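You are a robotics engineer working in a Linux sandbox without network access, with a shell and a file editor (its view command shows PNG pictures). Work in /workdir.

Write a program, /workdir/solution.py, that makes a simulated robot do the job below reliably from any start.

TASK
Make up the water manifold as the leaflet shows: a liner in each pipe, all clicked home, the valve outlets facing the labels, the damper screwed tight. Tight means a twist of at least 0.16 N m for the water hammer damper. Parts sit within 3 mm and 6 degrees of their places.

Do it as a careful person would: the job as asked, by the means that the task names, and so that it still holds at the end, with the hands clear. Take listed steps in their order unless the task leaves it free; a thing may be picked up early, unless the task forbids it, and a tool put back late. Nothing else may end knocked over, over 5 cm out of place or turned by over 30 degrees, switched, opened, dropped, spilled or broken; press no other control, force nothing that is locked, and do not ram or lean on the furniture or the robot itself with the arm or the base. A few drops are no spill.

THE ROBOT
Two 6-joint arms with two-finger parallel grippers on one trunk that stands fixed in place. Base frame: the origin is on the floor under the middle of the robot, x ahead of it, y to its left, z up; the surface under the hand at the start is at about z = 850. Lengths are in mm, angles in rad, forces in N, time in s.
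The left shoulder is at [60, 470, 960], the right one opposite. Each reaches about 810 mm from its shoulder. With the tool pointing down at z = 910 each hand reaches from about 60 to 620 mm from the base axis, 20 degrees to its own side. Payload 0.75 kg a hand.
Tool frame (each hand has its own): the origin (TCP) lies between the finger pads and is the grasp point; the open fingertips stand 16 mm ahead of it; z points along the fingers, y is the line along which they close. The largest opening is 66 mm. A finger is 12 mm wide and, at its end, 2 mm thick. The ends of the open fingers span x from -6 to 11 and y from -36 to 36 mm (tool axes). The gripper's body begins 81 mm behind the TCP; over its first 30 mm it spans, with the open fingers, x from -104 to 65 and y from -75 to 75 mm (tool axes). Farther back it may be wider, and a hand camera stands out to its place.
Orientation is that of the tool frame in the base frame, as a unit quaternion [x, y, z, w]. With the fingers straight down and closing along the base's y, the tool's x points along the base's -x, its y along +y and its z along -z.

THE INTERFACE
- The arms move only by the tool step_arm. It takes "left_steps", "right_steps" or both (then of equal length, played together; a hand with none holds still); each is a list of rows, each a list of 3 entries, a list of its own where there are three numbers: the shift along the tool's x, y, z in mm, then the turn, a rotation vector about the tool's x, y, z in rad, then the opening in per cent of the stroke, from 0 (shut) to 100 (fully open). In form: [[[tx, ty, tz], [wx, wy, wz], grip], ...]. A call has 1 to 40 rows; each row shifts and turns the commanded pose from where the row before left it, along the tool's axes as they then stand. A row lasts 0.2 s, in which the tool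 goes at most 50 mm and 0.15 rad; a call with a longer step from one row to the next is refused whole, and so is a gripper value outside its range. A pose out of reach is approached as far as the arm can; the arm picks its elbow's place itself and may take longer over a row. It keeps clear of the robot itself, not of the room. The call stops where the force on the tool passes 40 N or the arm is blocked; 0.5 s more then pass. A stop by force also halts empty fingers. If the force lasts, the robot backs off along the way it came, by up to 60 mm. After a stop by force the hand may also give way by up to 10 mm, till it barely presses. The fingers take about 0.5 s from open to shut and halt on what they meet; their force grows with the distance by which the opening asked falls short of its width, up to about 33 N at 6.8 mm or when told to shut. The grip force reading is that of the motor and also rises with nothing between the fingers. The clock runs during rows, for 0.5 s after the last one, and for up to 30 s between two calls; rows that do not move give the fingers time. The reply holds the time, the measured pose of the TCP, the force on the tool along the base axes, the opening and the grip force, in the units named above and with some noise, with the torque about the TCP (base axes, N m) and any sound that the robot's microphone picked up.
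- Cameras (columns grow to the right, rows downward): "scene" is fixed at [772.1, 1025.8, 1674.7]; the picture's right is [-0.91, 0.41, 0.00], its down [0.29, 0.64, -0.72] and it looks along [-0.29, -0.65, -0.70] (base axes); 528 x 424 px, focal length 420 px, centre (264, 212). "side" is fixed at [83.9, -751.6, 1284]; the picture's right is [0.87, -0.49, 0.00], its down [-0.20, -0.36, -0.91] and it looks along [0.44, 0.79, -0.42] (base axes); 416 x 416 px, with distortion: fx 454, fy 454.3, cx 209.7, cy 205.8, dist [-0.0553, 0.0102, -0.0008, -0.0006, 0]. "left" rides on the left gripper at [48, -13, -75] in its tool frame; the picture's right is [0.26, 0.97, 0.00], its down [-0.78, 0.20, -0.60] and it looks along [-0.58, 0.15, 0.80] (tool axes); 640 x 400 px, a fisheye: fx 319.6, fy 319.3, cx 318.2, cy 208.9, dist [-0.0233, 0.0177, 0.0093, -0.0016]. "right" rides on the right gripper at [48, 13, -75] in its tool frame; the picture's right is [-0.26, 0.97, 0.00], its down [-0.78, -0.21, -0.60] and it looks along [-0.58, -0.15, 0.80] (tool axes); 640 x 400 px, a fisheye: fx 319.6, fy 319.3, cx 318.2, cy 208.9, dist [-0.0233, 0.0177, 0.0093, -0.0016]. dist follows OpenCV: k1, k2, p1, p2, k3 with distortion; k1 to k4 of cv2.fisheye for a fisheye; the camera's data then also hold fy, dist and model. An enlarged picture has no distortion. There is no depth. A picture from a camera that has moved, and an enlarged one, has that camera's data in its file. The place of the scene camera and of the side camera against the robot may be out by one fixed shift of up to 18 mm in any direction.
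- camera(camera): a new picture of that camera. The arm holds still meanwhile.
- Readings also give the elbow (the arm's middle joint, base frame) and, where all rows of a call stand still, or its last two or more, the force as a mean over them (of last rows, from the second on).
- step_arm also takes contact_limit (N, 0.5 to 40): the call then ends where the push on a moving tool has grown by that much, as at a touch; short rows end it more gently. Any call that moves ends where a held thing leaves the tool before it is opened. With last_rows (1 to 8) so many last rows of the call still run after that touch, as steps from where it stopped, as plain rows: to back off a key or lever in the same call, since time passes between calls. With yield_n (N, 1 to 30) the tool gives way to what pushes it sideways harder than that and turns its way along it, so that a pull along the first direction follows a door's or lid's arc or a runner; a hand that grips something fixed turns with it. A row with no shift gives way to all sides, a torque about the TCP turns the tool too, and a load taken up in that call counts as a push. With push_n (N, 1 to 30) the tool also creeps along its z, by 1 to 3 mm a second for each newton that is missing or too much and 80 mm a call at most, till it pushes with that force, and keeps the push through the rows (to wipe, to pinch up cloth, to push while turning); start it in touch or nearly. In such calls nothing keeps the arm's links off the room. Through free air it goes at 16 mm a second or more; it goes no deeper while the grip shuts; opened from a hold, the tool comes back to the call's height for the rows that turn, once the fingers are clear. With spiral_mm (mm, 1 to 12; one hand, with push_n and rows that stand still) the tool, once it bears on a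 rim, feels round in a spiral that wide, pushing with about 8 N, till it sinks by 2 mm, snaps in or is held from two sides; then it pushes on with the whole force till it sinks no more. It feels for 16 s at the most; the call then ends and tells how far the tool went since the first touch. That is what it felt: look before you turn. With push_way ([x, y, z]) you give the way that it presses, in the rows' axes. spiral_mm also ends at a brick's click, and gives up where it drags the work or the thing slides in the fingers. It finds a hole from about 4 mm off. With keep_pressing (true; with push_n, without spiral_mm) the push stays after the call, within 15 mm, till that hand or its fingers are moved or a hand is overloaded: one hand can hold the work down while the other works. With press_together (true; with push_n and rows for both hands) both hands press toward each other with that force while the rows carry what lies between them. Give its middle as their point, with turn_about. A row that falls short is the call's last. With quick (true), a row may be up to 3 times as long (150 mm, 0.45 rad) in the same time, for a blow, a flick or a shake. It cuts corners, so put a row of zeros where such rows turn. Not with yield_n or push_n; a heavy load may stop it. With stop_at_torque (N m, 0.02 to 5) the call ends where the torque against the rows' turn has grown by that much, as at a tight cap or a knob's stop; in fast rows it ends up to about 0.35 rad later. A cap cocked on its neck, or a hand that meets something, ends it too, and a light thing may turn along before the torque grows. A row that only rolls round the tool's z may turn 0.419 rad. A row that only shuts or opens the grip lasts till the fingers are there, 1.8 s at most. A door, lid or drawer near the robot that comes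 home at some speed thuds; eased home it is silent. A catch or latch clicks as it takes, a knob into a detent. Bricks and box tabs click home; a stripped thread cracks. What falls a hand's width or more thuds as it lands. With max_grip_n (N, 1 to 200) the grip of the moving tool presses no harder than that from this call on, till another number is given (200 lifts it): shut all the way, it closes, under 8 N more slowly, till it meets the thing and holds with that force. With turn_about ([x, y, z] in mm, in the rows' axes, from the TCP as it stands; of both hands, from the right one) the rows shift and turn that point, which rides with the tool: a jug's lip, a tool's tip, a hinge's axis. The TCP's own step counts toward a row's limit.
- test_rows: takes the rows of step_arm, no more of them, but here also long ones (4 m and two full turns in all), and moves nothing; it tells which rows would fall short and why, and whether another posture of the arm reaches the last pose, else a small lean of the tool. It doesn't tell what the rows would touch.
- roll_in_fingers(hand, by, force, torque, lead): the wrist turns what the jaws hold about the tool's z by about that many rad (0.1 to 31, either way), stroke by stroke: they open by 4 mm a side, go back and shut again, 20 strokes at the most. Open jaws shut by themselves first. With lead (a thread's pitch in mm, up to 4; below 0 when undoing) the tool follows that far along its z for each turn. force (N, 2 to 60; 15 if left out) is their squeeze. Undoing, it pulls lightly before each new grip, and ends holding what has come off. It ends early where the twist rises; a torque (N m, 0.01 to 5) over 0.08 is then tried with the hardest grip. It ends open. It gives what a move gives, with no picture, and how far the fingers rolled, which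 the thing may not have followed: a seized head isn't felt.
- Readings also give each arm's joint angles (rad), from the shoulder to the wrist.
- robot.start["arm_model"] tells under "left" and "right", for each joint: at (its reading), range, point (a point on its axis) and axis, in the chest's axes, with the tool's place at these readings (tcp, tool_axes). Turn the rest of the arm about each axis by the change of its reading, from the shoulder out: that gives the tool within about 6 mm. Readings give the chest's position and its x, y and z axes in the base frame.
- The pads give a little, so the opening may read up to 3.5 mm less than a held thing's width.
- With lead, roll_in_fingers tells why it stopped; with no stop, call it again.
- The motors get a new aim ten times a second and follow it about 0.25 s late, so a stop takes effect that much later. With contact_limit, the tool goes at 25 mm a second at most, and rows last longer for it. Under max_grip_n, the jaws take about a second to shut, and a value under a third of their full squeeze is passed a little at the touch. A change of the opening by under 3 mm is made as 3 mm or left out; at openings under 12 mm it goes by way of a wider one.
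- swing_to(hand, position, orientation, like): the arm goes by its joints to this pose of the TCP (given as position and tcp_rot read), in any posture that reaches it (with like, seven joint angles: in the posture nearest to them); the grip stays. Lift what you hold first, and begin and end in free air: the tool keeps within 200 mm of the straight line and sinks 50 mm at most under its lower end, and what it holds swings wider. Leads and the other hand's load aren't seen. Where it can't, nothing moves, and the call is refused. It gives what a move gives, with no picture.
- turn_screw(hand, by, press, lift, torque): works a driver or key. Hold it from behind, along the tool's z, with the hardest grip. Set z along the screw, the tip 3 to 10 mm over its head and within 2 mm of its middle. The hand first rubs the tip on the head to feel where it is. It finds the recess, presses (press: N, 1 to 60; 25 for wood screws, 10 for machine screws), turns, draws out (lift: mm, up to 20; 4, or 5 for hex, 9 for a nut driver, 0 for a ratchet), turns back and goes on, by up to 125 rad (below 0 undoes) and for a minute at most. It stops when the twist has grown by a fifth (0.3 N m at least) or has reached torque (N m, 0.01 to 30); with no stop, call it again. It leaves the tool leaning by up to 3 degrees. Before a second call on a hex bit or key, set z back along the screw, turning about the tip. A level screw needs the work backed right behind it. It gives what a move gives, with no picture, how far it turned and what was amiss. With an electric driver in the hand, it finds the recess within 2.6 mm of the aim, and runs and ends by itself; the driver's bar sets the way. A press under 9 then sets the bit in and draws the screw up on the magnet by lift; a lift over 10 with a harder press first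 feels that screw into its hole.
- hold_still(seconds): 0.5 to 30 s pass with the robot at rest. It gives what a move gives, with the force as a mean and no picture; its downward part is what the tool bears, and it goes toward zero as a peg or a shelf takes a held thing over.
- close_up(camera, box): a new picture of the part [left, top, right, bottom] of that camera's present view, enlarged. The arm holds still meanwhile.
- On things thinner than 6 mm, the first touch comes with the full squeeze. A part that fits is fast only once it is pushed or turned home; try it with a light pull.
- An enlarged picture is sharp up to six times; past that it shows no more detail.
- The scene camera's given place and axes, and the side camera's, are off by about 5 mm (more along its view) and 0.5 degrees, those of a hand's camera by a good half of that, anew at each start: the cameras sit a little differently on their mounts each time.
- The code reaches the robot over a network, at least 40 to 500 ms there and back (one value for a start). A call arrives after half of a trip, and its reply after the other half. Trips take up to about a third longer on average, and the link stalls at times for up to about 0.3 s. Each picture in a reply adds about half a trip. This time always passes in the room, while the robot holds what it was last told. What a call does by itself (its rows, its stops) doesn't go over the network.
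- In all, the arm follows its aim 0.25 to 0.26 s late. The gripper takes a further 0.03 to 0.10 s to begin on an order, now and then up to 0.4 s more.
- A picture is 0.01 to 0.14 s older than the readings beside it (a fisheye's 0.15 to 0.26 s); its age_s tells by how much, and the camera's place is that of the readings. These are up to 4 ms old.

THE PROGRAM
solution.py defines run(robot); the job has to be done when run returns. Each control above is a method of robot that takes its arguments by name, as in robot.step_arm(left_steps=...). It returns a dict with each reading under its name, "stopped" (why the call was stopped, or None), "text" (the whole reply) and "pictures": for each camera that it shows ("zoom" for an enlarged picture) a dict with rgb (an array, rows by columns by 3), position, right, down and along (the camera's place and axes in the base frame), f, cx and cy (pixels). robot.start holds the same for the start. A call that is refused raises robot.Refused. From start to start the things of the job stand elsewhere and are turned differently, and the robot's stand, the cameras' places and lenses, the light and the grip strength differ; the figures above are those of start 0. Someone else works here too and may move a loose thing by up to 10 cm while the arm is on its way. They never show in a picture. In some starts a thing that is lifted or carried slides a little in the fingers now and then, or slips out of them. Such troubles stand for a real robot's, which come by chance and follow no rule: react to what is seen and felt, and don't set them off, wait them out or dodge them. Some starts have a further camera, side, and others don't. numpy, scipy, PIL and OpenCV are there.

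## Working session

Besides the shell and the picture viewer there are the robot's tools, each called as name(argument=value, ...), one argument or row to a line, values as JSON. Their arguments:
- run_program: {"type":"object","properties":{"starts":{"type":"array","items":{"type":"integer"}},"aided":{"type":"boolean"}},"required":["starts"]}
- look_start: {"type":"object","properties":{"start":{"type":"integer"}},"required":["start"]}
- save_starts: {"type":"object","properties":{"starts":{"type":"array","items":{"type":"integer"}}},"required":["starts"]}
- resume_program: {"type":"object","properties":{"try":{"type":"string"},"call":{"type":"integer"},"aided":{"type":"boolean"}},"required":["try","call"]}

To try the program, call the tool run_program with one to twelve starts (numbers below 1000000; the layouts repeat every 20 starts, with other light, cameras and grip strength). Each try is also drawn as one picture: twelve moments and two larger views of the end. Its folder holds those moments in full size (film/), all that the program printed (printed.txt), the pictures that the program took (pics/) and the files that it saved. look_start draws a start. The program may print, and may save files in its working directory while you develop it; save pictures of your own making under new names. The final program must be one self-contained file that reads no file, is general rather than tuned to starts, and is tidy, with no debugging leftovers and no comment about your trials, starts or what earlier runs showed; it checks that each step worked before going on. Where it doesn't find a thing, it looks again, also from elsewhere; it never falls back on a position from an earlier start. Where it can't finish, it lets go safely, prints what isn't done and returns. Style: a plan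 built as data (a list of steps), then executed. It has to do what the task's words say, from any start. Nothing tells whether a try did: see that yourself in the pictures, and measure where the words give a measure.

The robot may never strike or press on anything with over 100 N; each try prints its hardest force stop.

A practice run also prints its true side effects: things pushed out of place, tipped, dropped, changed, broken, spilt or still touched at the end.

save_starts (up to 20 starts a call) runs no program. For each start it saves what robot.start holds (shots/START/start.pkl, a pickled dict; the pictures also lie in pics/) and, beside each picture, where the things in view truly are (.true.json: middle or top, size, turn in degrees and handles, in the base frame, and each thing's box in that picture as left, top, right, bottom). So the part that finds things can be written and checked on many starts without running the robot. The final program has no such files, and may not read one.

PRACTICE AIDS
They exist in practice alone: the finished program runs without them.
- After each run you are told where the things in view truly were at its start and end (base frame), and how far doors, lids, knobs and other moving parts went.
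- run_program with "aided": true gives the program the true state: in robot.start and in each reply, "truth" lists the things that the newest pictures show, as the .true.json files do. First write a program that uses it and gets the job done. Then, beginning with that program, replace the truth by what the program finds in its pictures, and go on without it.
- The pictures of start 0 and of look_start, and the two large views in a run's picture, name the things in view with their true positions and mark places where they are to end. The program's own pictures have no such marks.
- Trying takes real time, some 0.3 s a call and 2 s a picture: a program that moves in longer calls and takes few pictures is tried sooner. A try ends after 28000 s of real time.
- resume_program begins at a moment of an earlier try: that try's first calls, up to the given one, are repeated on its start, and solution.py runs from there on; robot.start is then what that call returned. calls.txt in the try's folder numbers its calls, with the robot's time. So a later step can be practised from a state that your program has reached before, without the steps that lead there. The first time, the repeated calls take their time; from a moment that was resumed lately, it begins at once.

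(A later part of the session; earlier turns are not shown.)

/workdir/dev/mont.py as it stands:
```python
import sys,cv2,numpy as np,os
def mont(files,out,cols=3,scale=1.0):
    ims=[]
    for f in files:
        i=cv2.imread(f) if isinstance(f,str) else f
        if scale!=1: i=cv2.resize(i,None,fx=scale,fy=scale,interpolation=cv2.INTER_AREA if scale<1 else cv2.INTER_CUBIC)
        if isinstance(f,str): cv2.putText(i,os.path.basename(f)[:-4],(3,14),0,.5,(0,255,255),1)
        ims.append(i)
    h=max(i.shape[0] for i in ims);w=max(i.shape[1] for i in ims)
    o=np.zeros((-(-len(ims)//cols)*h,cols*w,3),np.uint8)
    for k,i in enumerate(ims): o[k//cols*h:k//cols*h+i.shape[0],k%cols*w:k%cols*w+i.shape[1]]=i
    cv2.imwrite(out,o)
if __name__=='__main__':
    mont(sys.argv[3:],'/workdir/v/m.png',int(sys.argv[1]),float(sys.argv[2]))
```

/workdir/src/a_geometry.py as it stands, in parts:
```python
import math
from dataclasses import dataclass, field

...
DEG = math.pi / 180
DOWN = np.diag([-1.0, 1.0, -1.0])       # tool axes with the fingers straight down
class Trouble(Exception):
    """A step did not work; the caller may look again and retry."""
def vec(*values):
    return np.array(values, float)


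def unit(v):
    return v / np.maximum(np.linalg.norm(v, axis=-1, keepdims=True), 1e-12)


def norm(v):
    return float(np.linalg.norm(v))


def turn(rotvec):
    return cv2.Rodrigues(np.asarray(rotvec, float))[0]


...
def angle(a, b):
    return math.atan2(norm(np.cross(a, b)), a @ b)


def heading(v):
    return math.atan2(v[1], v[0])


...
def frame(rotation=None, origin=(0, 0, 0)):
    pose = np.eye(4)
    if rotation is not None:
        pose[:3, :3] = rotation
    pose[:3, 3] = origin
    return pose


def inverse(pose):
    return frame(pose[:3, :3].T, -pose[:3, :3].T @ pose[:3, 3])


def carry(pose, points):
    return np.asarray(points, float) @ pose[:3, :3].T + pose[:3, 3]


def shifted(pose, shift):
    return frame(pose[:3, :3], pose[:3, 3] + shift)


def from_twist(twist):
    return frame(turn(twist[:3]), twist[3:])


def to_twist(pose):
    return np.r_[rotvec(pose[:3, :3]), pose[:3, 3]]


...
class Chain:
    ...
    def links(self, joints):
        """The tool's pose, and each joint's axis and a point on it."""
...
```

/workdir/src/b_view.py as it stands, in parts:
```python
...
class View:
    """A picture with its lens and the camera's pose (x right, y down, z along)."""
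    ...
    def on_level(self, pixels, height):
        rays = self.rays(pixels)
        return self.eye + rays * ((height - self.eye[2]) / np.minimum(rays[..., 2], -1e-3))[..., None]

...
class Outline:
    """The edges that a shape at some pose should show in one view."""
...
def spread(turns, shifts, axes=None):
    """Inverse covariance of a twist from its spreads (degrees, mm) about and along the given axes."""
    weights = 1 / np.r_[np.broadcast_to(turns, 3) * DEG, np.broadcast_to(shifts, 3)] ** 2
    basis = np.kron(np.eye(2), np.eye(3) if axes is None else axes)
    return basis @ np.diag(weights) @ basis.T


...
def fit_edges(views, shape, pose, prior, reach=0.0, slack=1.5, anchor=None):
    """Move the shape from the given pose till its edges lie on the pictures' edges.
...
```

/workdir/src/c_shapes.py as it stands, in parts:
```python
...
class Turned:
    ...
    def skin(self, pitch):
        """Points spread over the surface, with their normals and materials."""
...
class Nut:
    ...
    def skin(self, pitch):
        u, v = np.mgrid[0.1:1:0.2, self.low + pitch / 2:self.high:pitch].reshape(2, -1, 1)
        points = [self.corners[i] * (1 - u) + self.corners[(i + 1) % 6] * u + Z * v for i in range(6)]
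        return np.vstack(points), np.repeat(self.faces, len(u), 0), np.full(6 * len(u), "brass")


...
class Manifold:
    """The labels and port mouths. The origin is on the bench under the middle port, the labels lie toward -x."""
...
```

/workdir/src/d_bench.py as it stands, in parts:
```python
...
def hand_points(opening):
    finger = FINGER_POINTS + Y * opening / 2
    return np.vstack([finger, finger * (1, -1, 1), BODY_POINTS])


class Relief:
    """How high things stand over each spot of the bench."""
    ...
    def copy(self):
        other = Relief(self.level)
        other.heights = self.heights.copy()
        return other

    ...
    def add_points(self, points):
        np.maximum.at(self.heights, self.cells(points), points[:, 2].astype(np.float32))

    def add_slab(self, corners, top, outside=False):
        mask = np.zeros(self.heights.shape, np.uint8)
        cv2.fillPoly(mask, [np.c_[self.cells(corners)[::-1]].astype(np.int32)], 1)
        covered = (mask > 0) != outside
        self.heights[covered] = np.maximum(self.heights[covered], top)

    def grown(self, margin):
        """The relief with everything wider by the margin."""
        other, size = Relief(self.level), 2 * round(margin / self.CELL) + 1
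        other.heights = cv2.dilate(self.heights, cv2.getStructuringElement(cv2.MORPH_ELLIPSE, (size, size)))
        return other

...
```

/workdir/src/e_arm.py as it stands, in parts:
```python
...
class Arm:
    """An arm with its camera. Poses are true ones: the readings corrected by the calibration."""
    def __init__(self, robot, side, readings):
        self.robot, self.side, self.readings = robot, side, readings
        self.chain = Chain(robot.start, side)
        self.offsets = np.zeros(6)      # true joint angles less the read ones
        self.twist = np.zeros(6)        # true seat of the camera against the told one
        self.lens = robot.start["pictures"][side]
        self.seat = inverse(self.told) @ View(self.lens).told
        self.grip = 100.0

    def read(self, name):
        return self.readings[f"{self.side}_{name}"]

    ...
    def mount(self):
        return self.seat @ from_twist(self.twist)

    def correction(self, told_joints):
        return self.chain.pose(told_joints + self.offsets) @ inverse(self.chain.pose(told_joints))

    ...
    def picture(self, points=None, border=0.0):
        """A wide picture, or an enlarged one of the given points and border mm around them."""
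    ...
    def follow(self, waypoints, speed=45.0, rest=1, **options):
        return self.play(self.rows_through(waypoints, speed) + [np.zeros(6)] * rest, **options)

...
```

View /workdir/v/m.png

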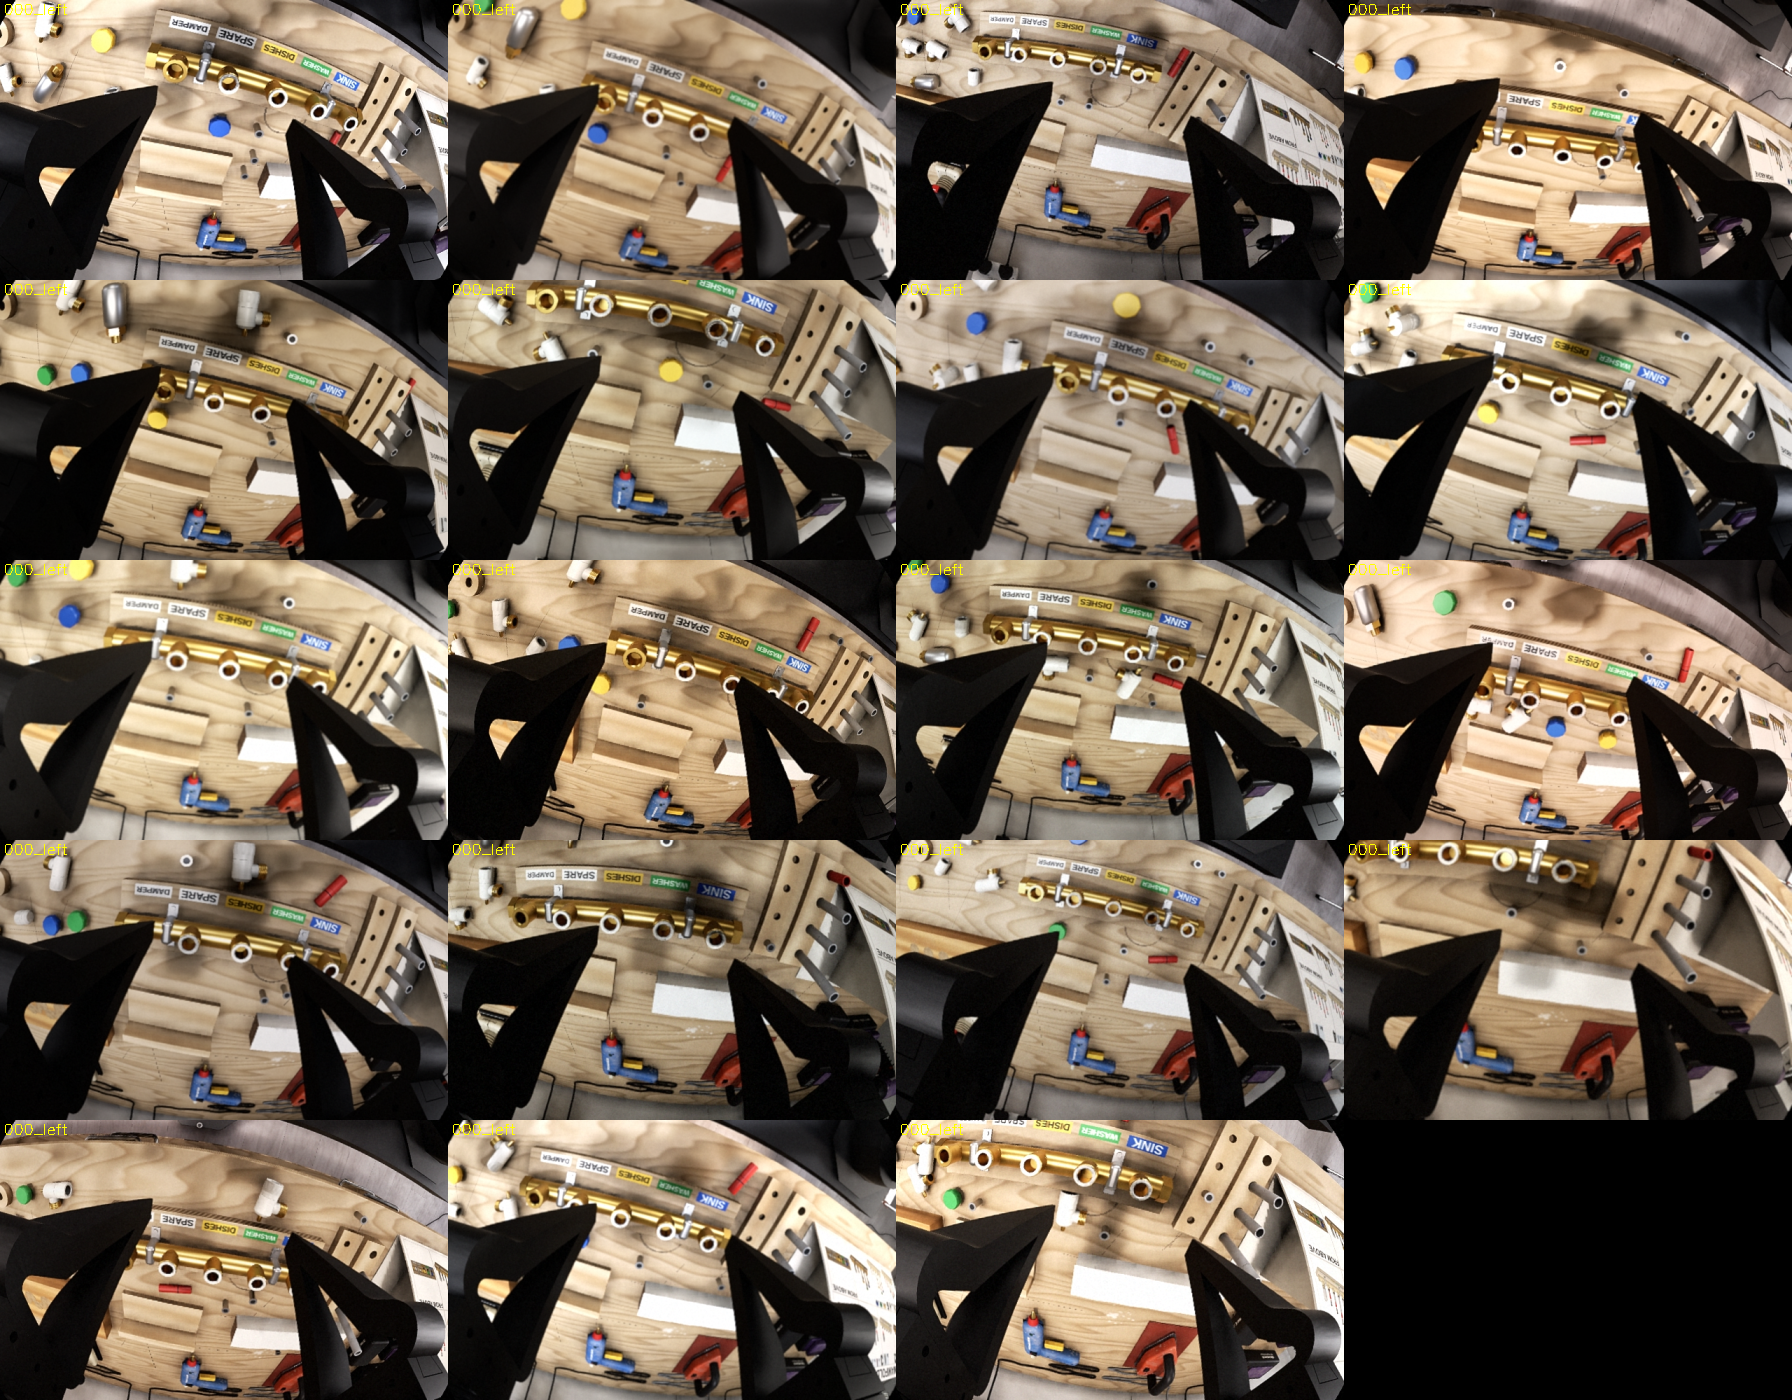

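```bash
cd /workdir; cat > src/f_calibration.py <<'E'


# ---------------------------------------------------------------- calibration

BENCH = 850.0       # about; the calibration finds the level


def adjoint(pose):
    rotation = pose[:3, :3]
    return np.block([[rotation, np.zeros((3, 3))], [np.cross(pose[:3, 3], rotation.T).T, rotation]])


class Calibration:
    """Finds the manifold's pose and each arm's joint and camera errors from views of the manifold."""

    SPREAD = np.r_[[2 * DEG] * 6, [0.3 * DEG] * 3, [2.5] * 3]

    def __init__(self, arms, manifold):
        self.arms, self.manifold, self.sightings = arms, manifold, []

    def add(self, view, fit):
        camera = inverse(fit.pose) @ view.pose
        lever = adjoint(camera)
        noise = 2 * np.linalg.inv(fit.information + spread(10, 50)) + lever @ np.linalg.inv(spread(0.08, 0.2)) @ lever.T
        seat = inverse(view.arm.chain.pose(view.joints)) @ view.told
        self.sightings.append((view, camera, np.linalg.cholesky(np.linalg.inv(noise)).T, seat))
        self.solve()

    def solve(self):
        def unpack(x):
            errors = dict(zip(self.arms, x[4:].reshape(-1, 12) * self.SPREAD))
            return frame(turn(Z * x[3] * DEG), x[:3]), errors

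        def misses(x):
            manifold, errors = unpack(x)
            rows = [x[4:], [(x[2] - BENCH) / 3]]
            for view, camera, weight, seat in self.sightings:
                error = errors[view.arm]
                expected = view.arm.chain.pose(view.joints + error[:6]) @ seat @ from_twist(error[6:])
                rows.append(weight @ to_twist(camera @ inverse(expected) @ manifold))
            return np.concatenate(rows)

        first = np.concatenate([self.manifold[:3, 3], [heading(self.manifold[:3, 0]) / DEG]]
                               + [np.r_[arm.offsets, arm.twist] / self.SPREAD for arm in self.arms])
        self.manifold, errors = unpack(least_squares(misses, first, loss="soft_l1", f_scale=2, ftol=1e-4).x)
        for arm in self.arms:
            arm.offsets, arm.twist = errors[arm][:6], errors[arm][6:]
E
cat > src/g_finding.py <<'E'


# ---------------------------------------------------------------- finding things in pictures

MANIFOLD = Manifold()


def wood_tone(views):
    """The tone of the bench's wood: the commonest warm colour among the brighter pixels."""
    tones = np.vstack([view.tones(2)[::3, ::3].reshape(-1, 3) for view in views])
    tones = tones[tones[:, 0] > np.percentile(tones[:, 0], 45)]
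    tone = np.median(tones, axis=0)
    for width in (0.4, 0.25, 0.15):
        tone = np.median(tones[np.linalg.norm((tones - tone)[:, 1:], axis=1) < width], axis=0)
    return tone


def patches(mask, least):
    """The pixels (column, row) of each connected patch of at least that many."""
    count, labels, stats, _ = cv2.connectedComponentsWithStats(mask.astype(np.uint8))
    return [np.argwhere(labels == i)[:, ::-1] for i in range(1, count) if stats[i, cv2.CC_STAT_AREA] >= least]


def colour_mask(view, material):
    """Where the picture has the hue of a strongly coloured material."""
    hue, expected = (view.tones(1) - view.arm.wood)[..., 1:], MATERIALS[material][0][1:]
    along = hue @ unit(expected)
    return (along > 0.45 * norm(expected)) & (along > 0.9 * np.linalg.norm(hue, axis=-1))


def find_manifold(view):
    """The best fit of the manifold to any blue and green patch that lie as its first two labels do."""
    level, closing = BENCH + LABEL_AT[2], np.ones((5, 5), np.uint8)
    blues, greens = ([view.on_level(patch, level).mean(0)
                      for patch in patches(cv2.morphologyEx(colour_mask(view, colour).astype(np.uint8), cv2.MORPH_CLOSE, closing), 60)]
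                     for colour in ("blue", "green"))
    best = Fit(None)
    for blue, green in itertools.product(blues, greens):
        if abs(norm(blue - green) - PORT_PITCH) < 15:
            rotation = turn(Z * (heading(blue - green) - math.pi / 2))
            pose = frame(rotation, (blue + green) / 2 - rotation @ (LABEL_AT + Y * 1.5 * PORT_PITCH))
            for stretch in (-10, 0, 10):
                fit = fit_edges([view], MANIFOLD, shifted(pose, unit(view.eye - green) * stretch), spread(3, 15), 0, 4)
                best = fit if fit.support * fit.count > best.support * best.count else best
    return best
E
cat > src/h_workshop.py <<'E'


# ---------------------------------------------------------------- the workshop: what is where, and how to move in it

PARKS = {"left": frame(DOWN, (270, 300, 1140)), "right": frame(DOWN, (270, -400, 1140))}
SIGHT = {"left": unit(vec(-0.25, 0.05, 1)), "right": unit(vec(-0.25, -0.05, 1))}    # clear of the fingers, tool axes


class Workshop:
    def __init__(self, robot):
        readings = {k: v for k, v in robot.start.items() if k != "pictures"}
        self.robot = robot
        self.left, self.right = self.arms = [Arm(robot, side, readings) for side in ("left", "right")]
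        self.manifold = None
        self.things = []
        self.fixtures = Relief(BENCH)
        self.fixtures.heights[:] = BENCH + 140
        self.fixtures.add_slab(np.array([(150, 400), (900, 400), (900, 900), (150, 900)]), BENCH + 240)

    @property
    def level(self):
        return self.fixtures.level

    def relief(self, without=None):
        relief = self.fixtures.copy()
        for thing in self.things:
            if thing is not without and thing.holder is None:
                relief.add_points(carry(thing.pose, thing.shape.skin[0]))
        return relief

    # -- moving

    def clearance(self, arm, joints, relief, load=()):
        """The least height of the hand, its load (tool axes) and the forearm over what stands on the bench."""
        pose, _, points = arm.chain.links(joints)
        body = carry(pose, np.vstack([hand_points(arm.opening), *load]))
        forearm = np.linspace(points[2], points[4], 12)[:, None] + 40 * np.array([X, -X, Y, -Y, -Z])
        return relief.gap(np.vstack([body, forearm.reshape(-1, 3)]))

    def route(self, arm, goal):
        """Waypoints to the goal's joint angles that keep the hand clear, by way of higher ones if need be."""
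        relief, load = self.relief().grown(10), arm.load_points()
        needed = min(15, *(self.clearance(arm, joints, relief, load) - 2 for joints in (arm.joints, goal)))

        def raised(joints, height):
            pose = arm.chain.pose(joints)
            for rise in range(15, height + 1, 15):
                higher = arm.chain.solve(shifted(pose, Z * rise), joints)
                if higher is None:
                    return
                joints = higher
                yield joints

        heights = (0, 30, 60, 105, 150, 210)
        for first, last in sorted(itertools.product(heights, heights), key=sum):
            up, down = [arm.joints, *raised(arm.joints, first)], [goal, *raised(goal, last)]
            across = np.linspace(up[-1], down[-1], 2 + int(np.abs(up[-1] - down[-1]).max() / 0.04))
            if all(self.clearance(arm, joints, relief, load) >= needed for joints in across):
                return up[1:] + down[::-1]
        raise Trouble("no free way for the hand")

    def travel(self, arm, goal, speed=45.0):
        """Take the arm to these joint angles through free air."""
        if arm.follow(self.route(arm, goal), speed)["stopped"]:
            raise Trouble("the arm was stopped on its way")

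    def make_room(self, arm):
        """Move the other arm out of this one's way."""
        other = self.right if arm is self.left else self.left
        if (other.pose[1, 3] - PARKS[other.side][1, 3]) * np.sign(PARKS[other.side][1, 3]) < -30:
            self.travel(other, other.reach(PARKS[other.side]))

    def viewpoints(self, arm, target, distance, leans, rolls, asides=(0,)):
        """Joint angles, clear of everything, from which the camera sees the target past the fingers."""
        relief, load, found = self.relief().grown(16), arm.load_points(), []
        outward = turn(Z * heading(target - arm.chain.points[1]))
        for lean, aside, roll in itertools.product(leans, asides, rolls):
            rotation = outward @ turn(X * aside * DEG) @ turn(-Y * lean * DEG) @ turn(Z * roll * DEG) @ DOWN
            joints = arm.reach(frame(rotation, target - rotation @ (SIGHT[arm.side] * distance + arm.mount[:3, 3])))
            if joints is not None and self.clearance(arm, joints, relief, load) > 20:
                found.append(joints)
        return found

    def face(self, arm, target, distance):
        """Bring the camera to about that distance from the target, looking as steeply as it can."""
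        def cost(joints):
            slant = angle(arm.chain.pose(joints)[:3, :3] @ SIGHT[arm.side], -Z)
            return slant + 0.25 * np.abs(joints - arm.joints).max()

        for stretch in (1, 1.25, 1.6):
            choices = self.viewpoints(arm, target, distance * stretch, range(-14, 60, 12), (0, -35, 35, -70, 70))
            if choices:
                return self.travel(arm, min(choices, key=cost))
        raise Trouble("no place to look from")

    # -- calibration

    def calibrate(self):
        self.make_room(self.left)
        for spot in ((340, 180), (340, 60), (340, 300), (460, 180), (340, -120)):
            self.face(self.left, vec(*spot, BENCH), 360)
            view = self.left.picture()
            self.left.wood = wood_tone([view])
            fit = find_manifold(view)
            if fit.support > 0.5 and fit.count > 250:
                break
        else:
            raise Trouble("the manifold was not found")
        calibration = Calibration(self.arms, frame(turn(Z * heading(fit.pose[:3, 0])), np.r_[fit.pose[:2, 3], BENCH]))
        calibration.add(view, fit)
        for arm, count in ((self.right, 7), (self.left, 9)):
            self.make_room(arm)
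            self.sight_manifold(arm, calibration, count)
        self.manifold = calibration.manifold
        self.calibration = calibration

    def sight_manifold(self, arm, calibration, count):
        """Look at the manifold from postures that differ as much as they can."""
        choices = []
        for along, distance in itertools.product((-50, 50), (250, 330) if arm is self.left else (260, 340, 420)):
            target = carry(calibration.manifold, (-20, along, 45))
            choices += [(joints, along) for joints in self.viewpoints(
                arm, target, distance, (-15, 5, 25, 45), (0, -50, 50, -100, 100), (0, -25, 25))]
        weights, chosen = vec(2, 1.5, 1.5, 1, 1.5, 0.7), [min(choices, key=lambda c: norm(c[0] - arm.joints))]
        while len(chosen) < count:
            chosen.append(max(choices, key=lambda c: min(norm((c[0] - other[0]) * weights) for other in chosen)))
        seen = 0
        while chosen:
            joints, along = chosen.pop(int(np.argmin([np.abs(c[0] - arm.joints).max() for c in chosen])))
            self.travel(arm, joints)
            corners = carry(calibration.manifold, [(x, along + y, z) for x, z in ((-55, 18), (12, 75)) for y in (-95, 95)])
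            view = arm.picture(corners, 5 if seen else 25)
            reach, slack = (40, 4) if seen == 0 else (20, 3) if seen < 3 else (10, 2)
            fit = fit_edges([view], MANIFOLD, calibration.manifold, spread(slack * 0.6, reach * 0.6), reach, slack)
            note("sight", view, fit)
            if fit.support > 0.6 and fit.count > 150:
                calibration.add(view, fit)
                seen += 1
        if seen < 4:
            raise Trouble(f"the {arm.side} camera did not see the manifold well enough")
E
python3 - <<'E'
p='/workdir/src/a_geometry.py';s=open(p).read()
s=s.replace("import math\n","import itertools\nimport math\n",1);open(p,'w').write(s)
p='/workdir/src/e_arm.py';s=open(p).read()
s=s.replace("""        self.grip = 100.0
""","""        self.grip = 100.0
        self.wood = None                # tone of the bench in this camera
        self.held = None
""").replace("""    def correction(self""","""    def load_points(self):
        return [] if self.held is None else [carry(self.held.seat, self.held.shape.skin[0][::7])]

    def correction(self""")
open(p,'w').write(s)
E
cat > dev/lib.py <<'E'
"""loads the sources as one module; note() is the development log"""
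import glob as _g, pickle as _p, os as _o, time as _t
for _f in sorted(_g.glob('/workdir/src/*.py')):
    exec(compile(open(_f).read(),_f,'exec'),globals())
np.set_printoptions(linewidth=200,suppress=True,precision=2)
_N=[0]
def pack(v):
    d={k:x for k,x in v.__dict__.items() if k not in('blurred','arm','rgb')}
    d['jpg']=cv2.imencode('.png',v.rgb[:,:,::-1])[1];d['side']=v.arm.side if hasattr(v,'arm') else None;d['wood']=getattr(getattr(v,'arm',None),'wood',None)
    return d
class _A: pass
def unpack(d):
    v=View.__new__(View);v.__dict__.update(d);v.rgb=np.ascontiguousarray(cv2.imdecode(d['jpg'],1)[:,:,::-1]);v.blurred={};v.arm=_A();v.arm.side=d['side'];v.arm.wood=d['wood'];return v
def note(tag,*items):
    _N[0]+=1;out=[];txt=[]
    for i in items:
        if isinstance(i,View): out.append(pack(i));txt.append('view')
        elif isinstance(i,Fit): out.append(i.__dict__);txt.append(f'fit {i.support:.2f}/{i.count}')
        else: out.append(i);txt.append(str(i) if not isinstance(i,float) else f'{i:.2f}')
    with open('notes.pkl','ab') as f: _p.dump((_N[0],tag,out),f)
    with open('notes.txt','a') as f: print(_N[0],tag,*[t[:300].replace('\n',' ') for t in txt],file=f)
def notes(d,*tags):
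    out=[]
    with open(d+'/notes.pkl','rb') as f:
        while True:
            try: n,tag,items=_p.load(f)
            except EOFError: return out
            if not tags or tag in tags:
                out.append((n,tag,[unpack(i) if isinstance(i,dict) and 'jpg' in i else Fit(**i) if isinstance(i,dict) and 'support' in i else i for i in items]))
def tw(M): return to_twist(M)*[57.3,57.3,57.3,1,1,1]
def overlay(v,shape,pose,im=None,col=(255,0,255)):
    im=np.ascontiguousarray(v.rgb[:,:,::-1]).copy() if im is None else im
    for u in Outline(v,shape,pose).pixels:
        cv2.circle(im,(int(round(u[0]*16)),int(round(u[1]*16))),14,col,-1,cv2.LINE_AA,4)
    return im
E
cat > solution.py <<'E'
import sys; sys.path.insert(0,'/workdir/dev')
from lib import *
import pickle,time
def run(robot):
    w=Workshop(robot);t=time.time()
    w.calibrate()
    note('cal',w.manifold,{a.side:(a.offsets/DEG,a.twist*[57.3,57.3,57.3,1,1,1]) for a in w.arms},w.left.readings['clock'],time.time()-t)
    truth={}
    for arm,ys in((w.left,(120,290,460)),(w.right,(-50,-220,-390))):
        w.make_room(arm)
        for x,yy in((300,ys),(470,ys[::-1])):
            for y in yy:
                try: w.face(arm,vec(x,y,855),380)
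                except Trouble as e: note('trouble',x,y,str(e));continue
                if arm.wood is None: arm.wood=wood_tone([arm.picture()])
                a=np.arange(12)*math.pi/6
                v=arm.picture(vec(x,y,860)+125*np.c_[np.cos(a),np.sin(a),0*a]);note('tile',v,x,y)
                if y==460: note('wide',arm.picture())
    note('end',w.left.readings['clock'],time.time()-t)
E
```

```text
(no output)
```

run_program(
  starts=[0],
  aided=true,
)

```text
start 0: the program ran to its end; ended at 96 s after 65 calls; force stops 0; side effects: none; picture: runs/008_start0/film.png
truly, at the start (base frame, mm): brass manifold middle [319.0, 145.0, 887.0], turned -95.0 degrees; pipe liner middle [410.0, 156.0, 863.0], turned 29.0 degrees; pipe liner middle [405.0, 259.0, 863.0], turned -145.0 degrees; pipe liner middle [503.0, 159.0, 863.0], turned -51.0 degrees; pipe liner middle [464.0, 165.0, 863.0], turned 20.0 degrees; short pipe middle [352.0, 403.0, 898.0], turned -90.0 degrees; appliance valve middle [409.0, -61.0, 862.0], turned 99.0 degrees; blue handwheel middle [414.0, 95.0, 861.0], turned 179.0 degrees; long pipe middle [396.0, 403.0, 920.0], turned -90.0 degrees; appliance valve middle [282.0, -184.0, 862.0], turned 71.0 degrees; green handwheel middle [320.0, -373.0, 861.0], turned -109.0 degrees; short pipe middle [308.0, 403.0, 898.0], turned -90.0 degrees; appliance valve middle [376.0, -290.0, 862.0], turned 98.0 degrees; yellow handwheel middle [304.0, -86.0, 861.0], turned 0.0 degrees; pipe stub middle [418.0, 309.0, 857.0], turned 179.0 degrees; stop end middle [387.0, -374.0, 862.0], turned 106.0 degrees
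truly, at the end (base frame, mm): brass manifold middle [319.0, 145.0, 887.0], turned -95.0 degrees; pipe liner middle [410.0, 156.0, 863.0], turned 29.0 degrees; pipe liner middle [405.0, 259.0, 863.0], turned -145.0 degrees; pipe liner middle [503.0, 159.0, 863.0], turned -51.0 degrees; pipe liner middle [464.0, 165.0, 863.0], turned 20.0 degrees; short pipe middle [352.0, 403.0, 898.0], turned -90.0 degrees; appliance valve middle [409.0, -61.0, 862.0], turned 99.0 degrees; blue handwheel middle [414.0, 95.0, 861.0], turned 179.0 degrees; long pipe middle [396.0, 403.0, 920.0], turned -90.0 degrees; appliance valve middle [282.0, -184.0, 862.0], turned 71.0 degrees; green handwheel middle [320.0, -373.0, 861.0], turned -109.0 degrees; short pipe middle [308.0, 403.0, 898.0], turned -90.0 degrees; appliance valve middle [376.0, -290.0, 862.0], turned 98.0 degrees; yellow handwheel middle [304.0, -86.0, 861.0], turned 0.0 degrees; pipe stub middle [418.0, 309.0, 857.0], turned 179.0 degrees; stop end middle [387.0, -374.0, 862.0], turned 106.0 degrees
```

```bash
cd /workdir; cat runs/008_start0/notes.txt; python3 - <<'E'
import sys;sys.path.insert(0,'dev')
from lib import *
from mont import mont
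print(np.load('dev/cal0.npy'))
for n,t,i in notes('runs/008_start0','cal'): print(i)
N=notes('runs/008_start0','tile','wide')
mont([i[0].rgb[:,:,::-1].copy() for n,t,i in N],'v/m.png',4,.7)
for n,t,i in N: print(i[0].focal,i[0].size,i[0].eye,i[0].wood)
E
```

```text
1 sight view fit 0.94/566
2 sight view fit 0.90/514
3 sight view fit 0.79/528
4 sight view fit 0.83/536
5 sight view fit 0.91/418
6 sight view fit 0.96/413
7 sight view fit 0.94/448
8 sight view fit 0.93/562
9 sight view fit 0.87/444
10 sight view fit 0.95/381
11 sight view fit 0.95/416
12 sight view fit 0.90/414
13 sight view fit 0.87/416
14 sight view fit 0.94/531
15 sight view fit 0.88/436
16 sight view fit 0.83/597
17 cal [[  1.     0.07   0.   322.71]  [ -0.07   1.     0.   145.98]  [  0.     0.     1.   850.52]  [  0.     0.     0.     1.  ]] {'left': (array([ 0.92,  0.13, -0.51, -2.59,  1.88, -1.53]), array([-0.11, -0.42, -0.23, -0.15, -1.67, -1.88])), 'right': (array([ 1.45,  0.38, -0.22, -3.24,  0.46,  3.52]), array([ 0.01, -0.15,  0.01, -3.43,  0.52, -0.49]))} 64.10 50.90
18 tile view 300 120
19 tile view 300 290
20 tile view 300 460
21 wide view
22 tile view 470 460
23 wide view
24 tile view 470 290
25 tile view 470 120
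26 tile view 300 -50
27 tile view 300 -220
28 tile view 300 -390
29 tile view 470 -390
30 tile view 470 -220
31 tile view 470 -50
32 end 95.80 78.40
[323.03 147.39 851.43  -4.53   0.66   0.19  -0.55  -2.51   1.95  -2.07   0.21  -0.42  -0.21   0.34   0.55  -2.58  -0.     0.     0.     0.     0.     0.     1.54   0.45  -0.33  -3.21   0.23   3.85
   0.01  -0.37  -0.14  -1.29   1.19  -1.86   0.     0.     0.     0.     0.     0.  ]
[array([[  1.  ,   0.07,   0.  , 322.71],
       [ -0.07,   1.  ,   0.  , 145.98],
       [  0.  ,   0.  ,   1.  , 850.52],
       [  0.  ,   0.  ,   0.  ,   1.  ]]), {'left': (array([ 0.92,  0.13, -0.51, -2.59,  1.88, -1.53]), array([-0.11, -0.42, -0.23, -0.15, -1.67, -1.88])), 'right': (array([ 1.45,  0.38, -0.22, -3.24,  0.46,  3.52]), array([ 0.01, -0.15,  0.01, -3.43,  0.52, -0.49]))}, 64.1, 50.903332233428955]
[807.1 807.1] [640. 640.] [ 341.52  198.58 1228.59] [5.25 0.3  0.53]
[782.3 782.3] [640. 640.] [ 263.67  360.24 1224.28] [5.25 0.3  0.53]
[807.5 807.5] [640. 640.] [ 296.89  445.4  1233.72] [5.25 0.3  0.53]
[319.6 319.3] [640. 400.] [ 296.99  445.4  1233.71] [5.25 0.3  0.53]
[798.5 798.5] [640. 640.] [ 388.78  443.47 1227.63] [5.25 0.3  0.53]
[319.6 319.3] [640. 400.] [ 388.78  443.47 1227.63] [5.25 0.3  0.53]
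[790.1 790.1] [640. 640.] [ 392.42  304.64 1224.25] [5.25 0.3  0.53]
[778.1 778.1] [640. 640.] [ 342.89  202.45 1195.76] [5.25 0.3  0.53]
[803. 803.] [640. 640.] [ 178.36  -73.3  1214.65] [5.27 0.26 0.47]
[790.5 790.5] [640. 640.] [ 235.3 -151.8 1218.9] [5.27 0.26 0.47]
[790.1 790.1] [640. 640.] [ 269.17 -304.75 1223.59] [5.27 0.26 0.47]
[807.1 807.1] [640. 640.] [ 372.96 -315.73 1216.4 ] [5.27 0.26 0.47]
[798.9 798.9] [640. 640.] [ 356.84 -182.97 1212.61] [5.27 0.26 0.47]
[856.7 856.7] [640. 640.] [ 298.48  -93.09 1193.01] [5.27 0.26 0.47]
```

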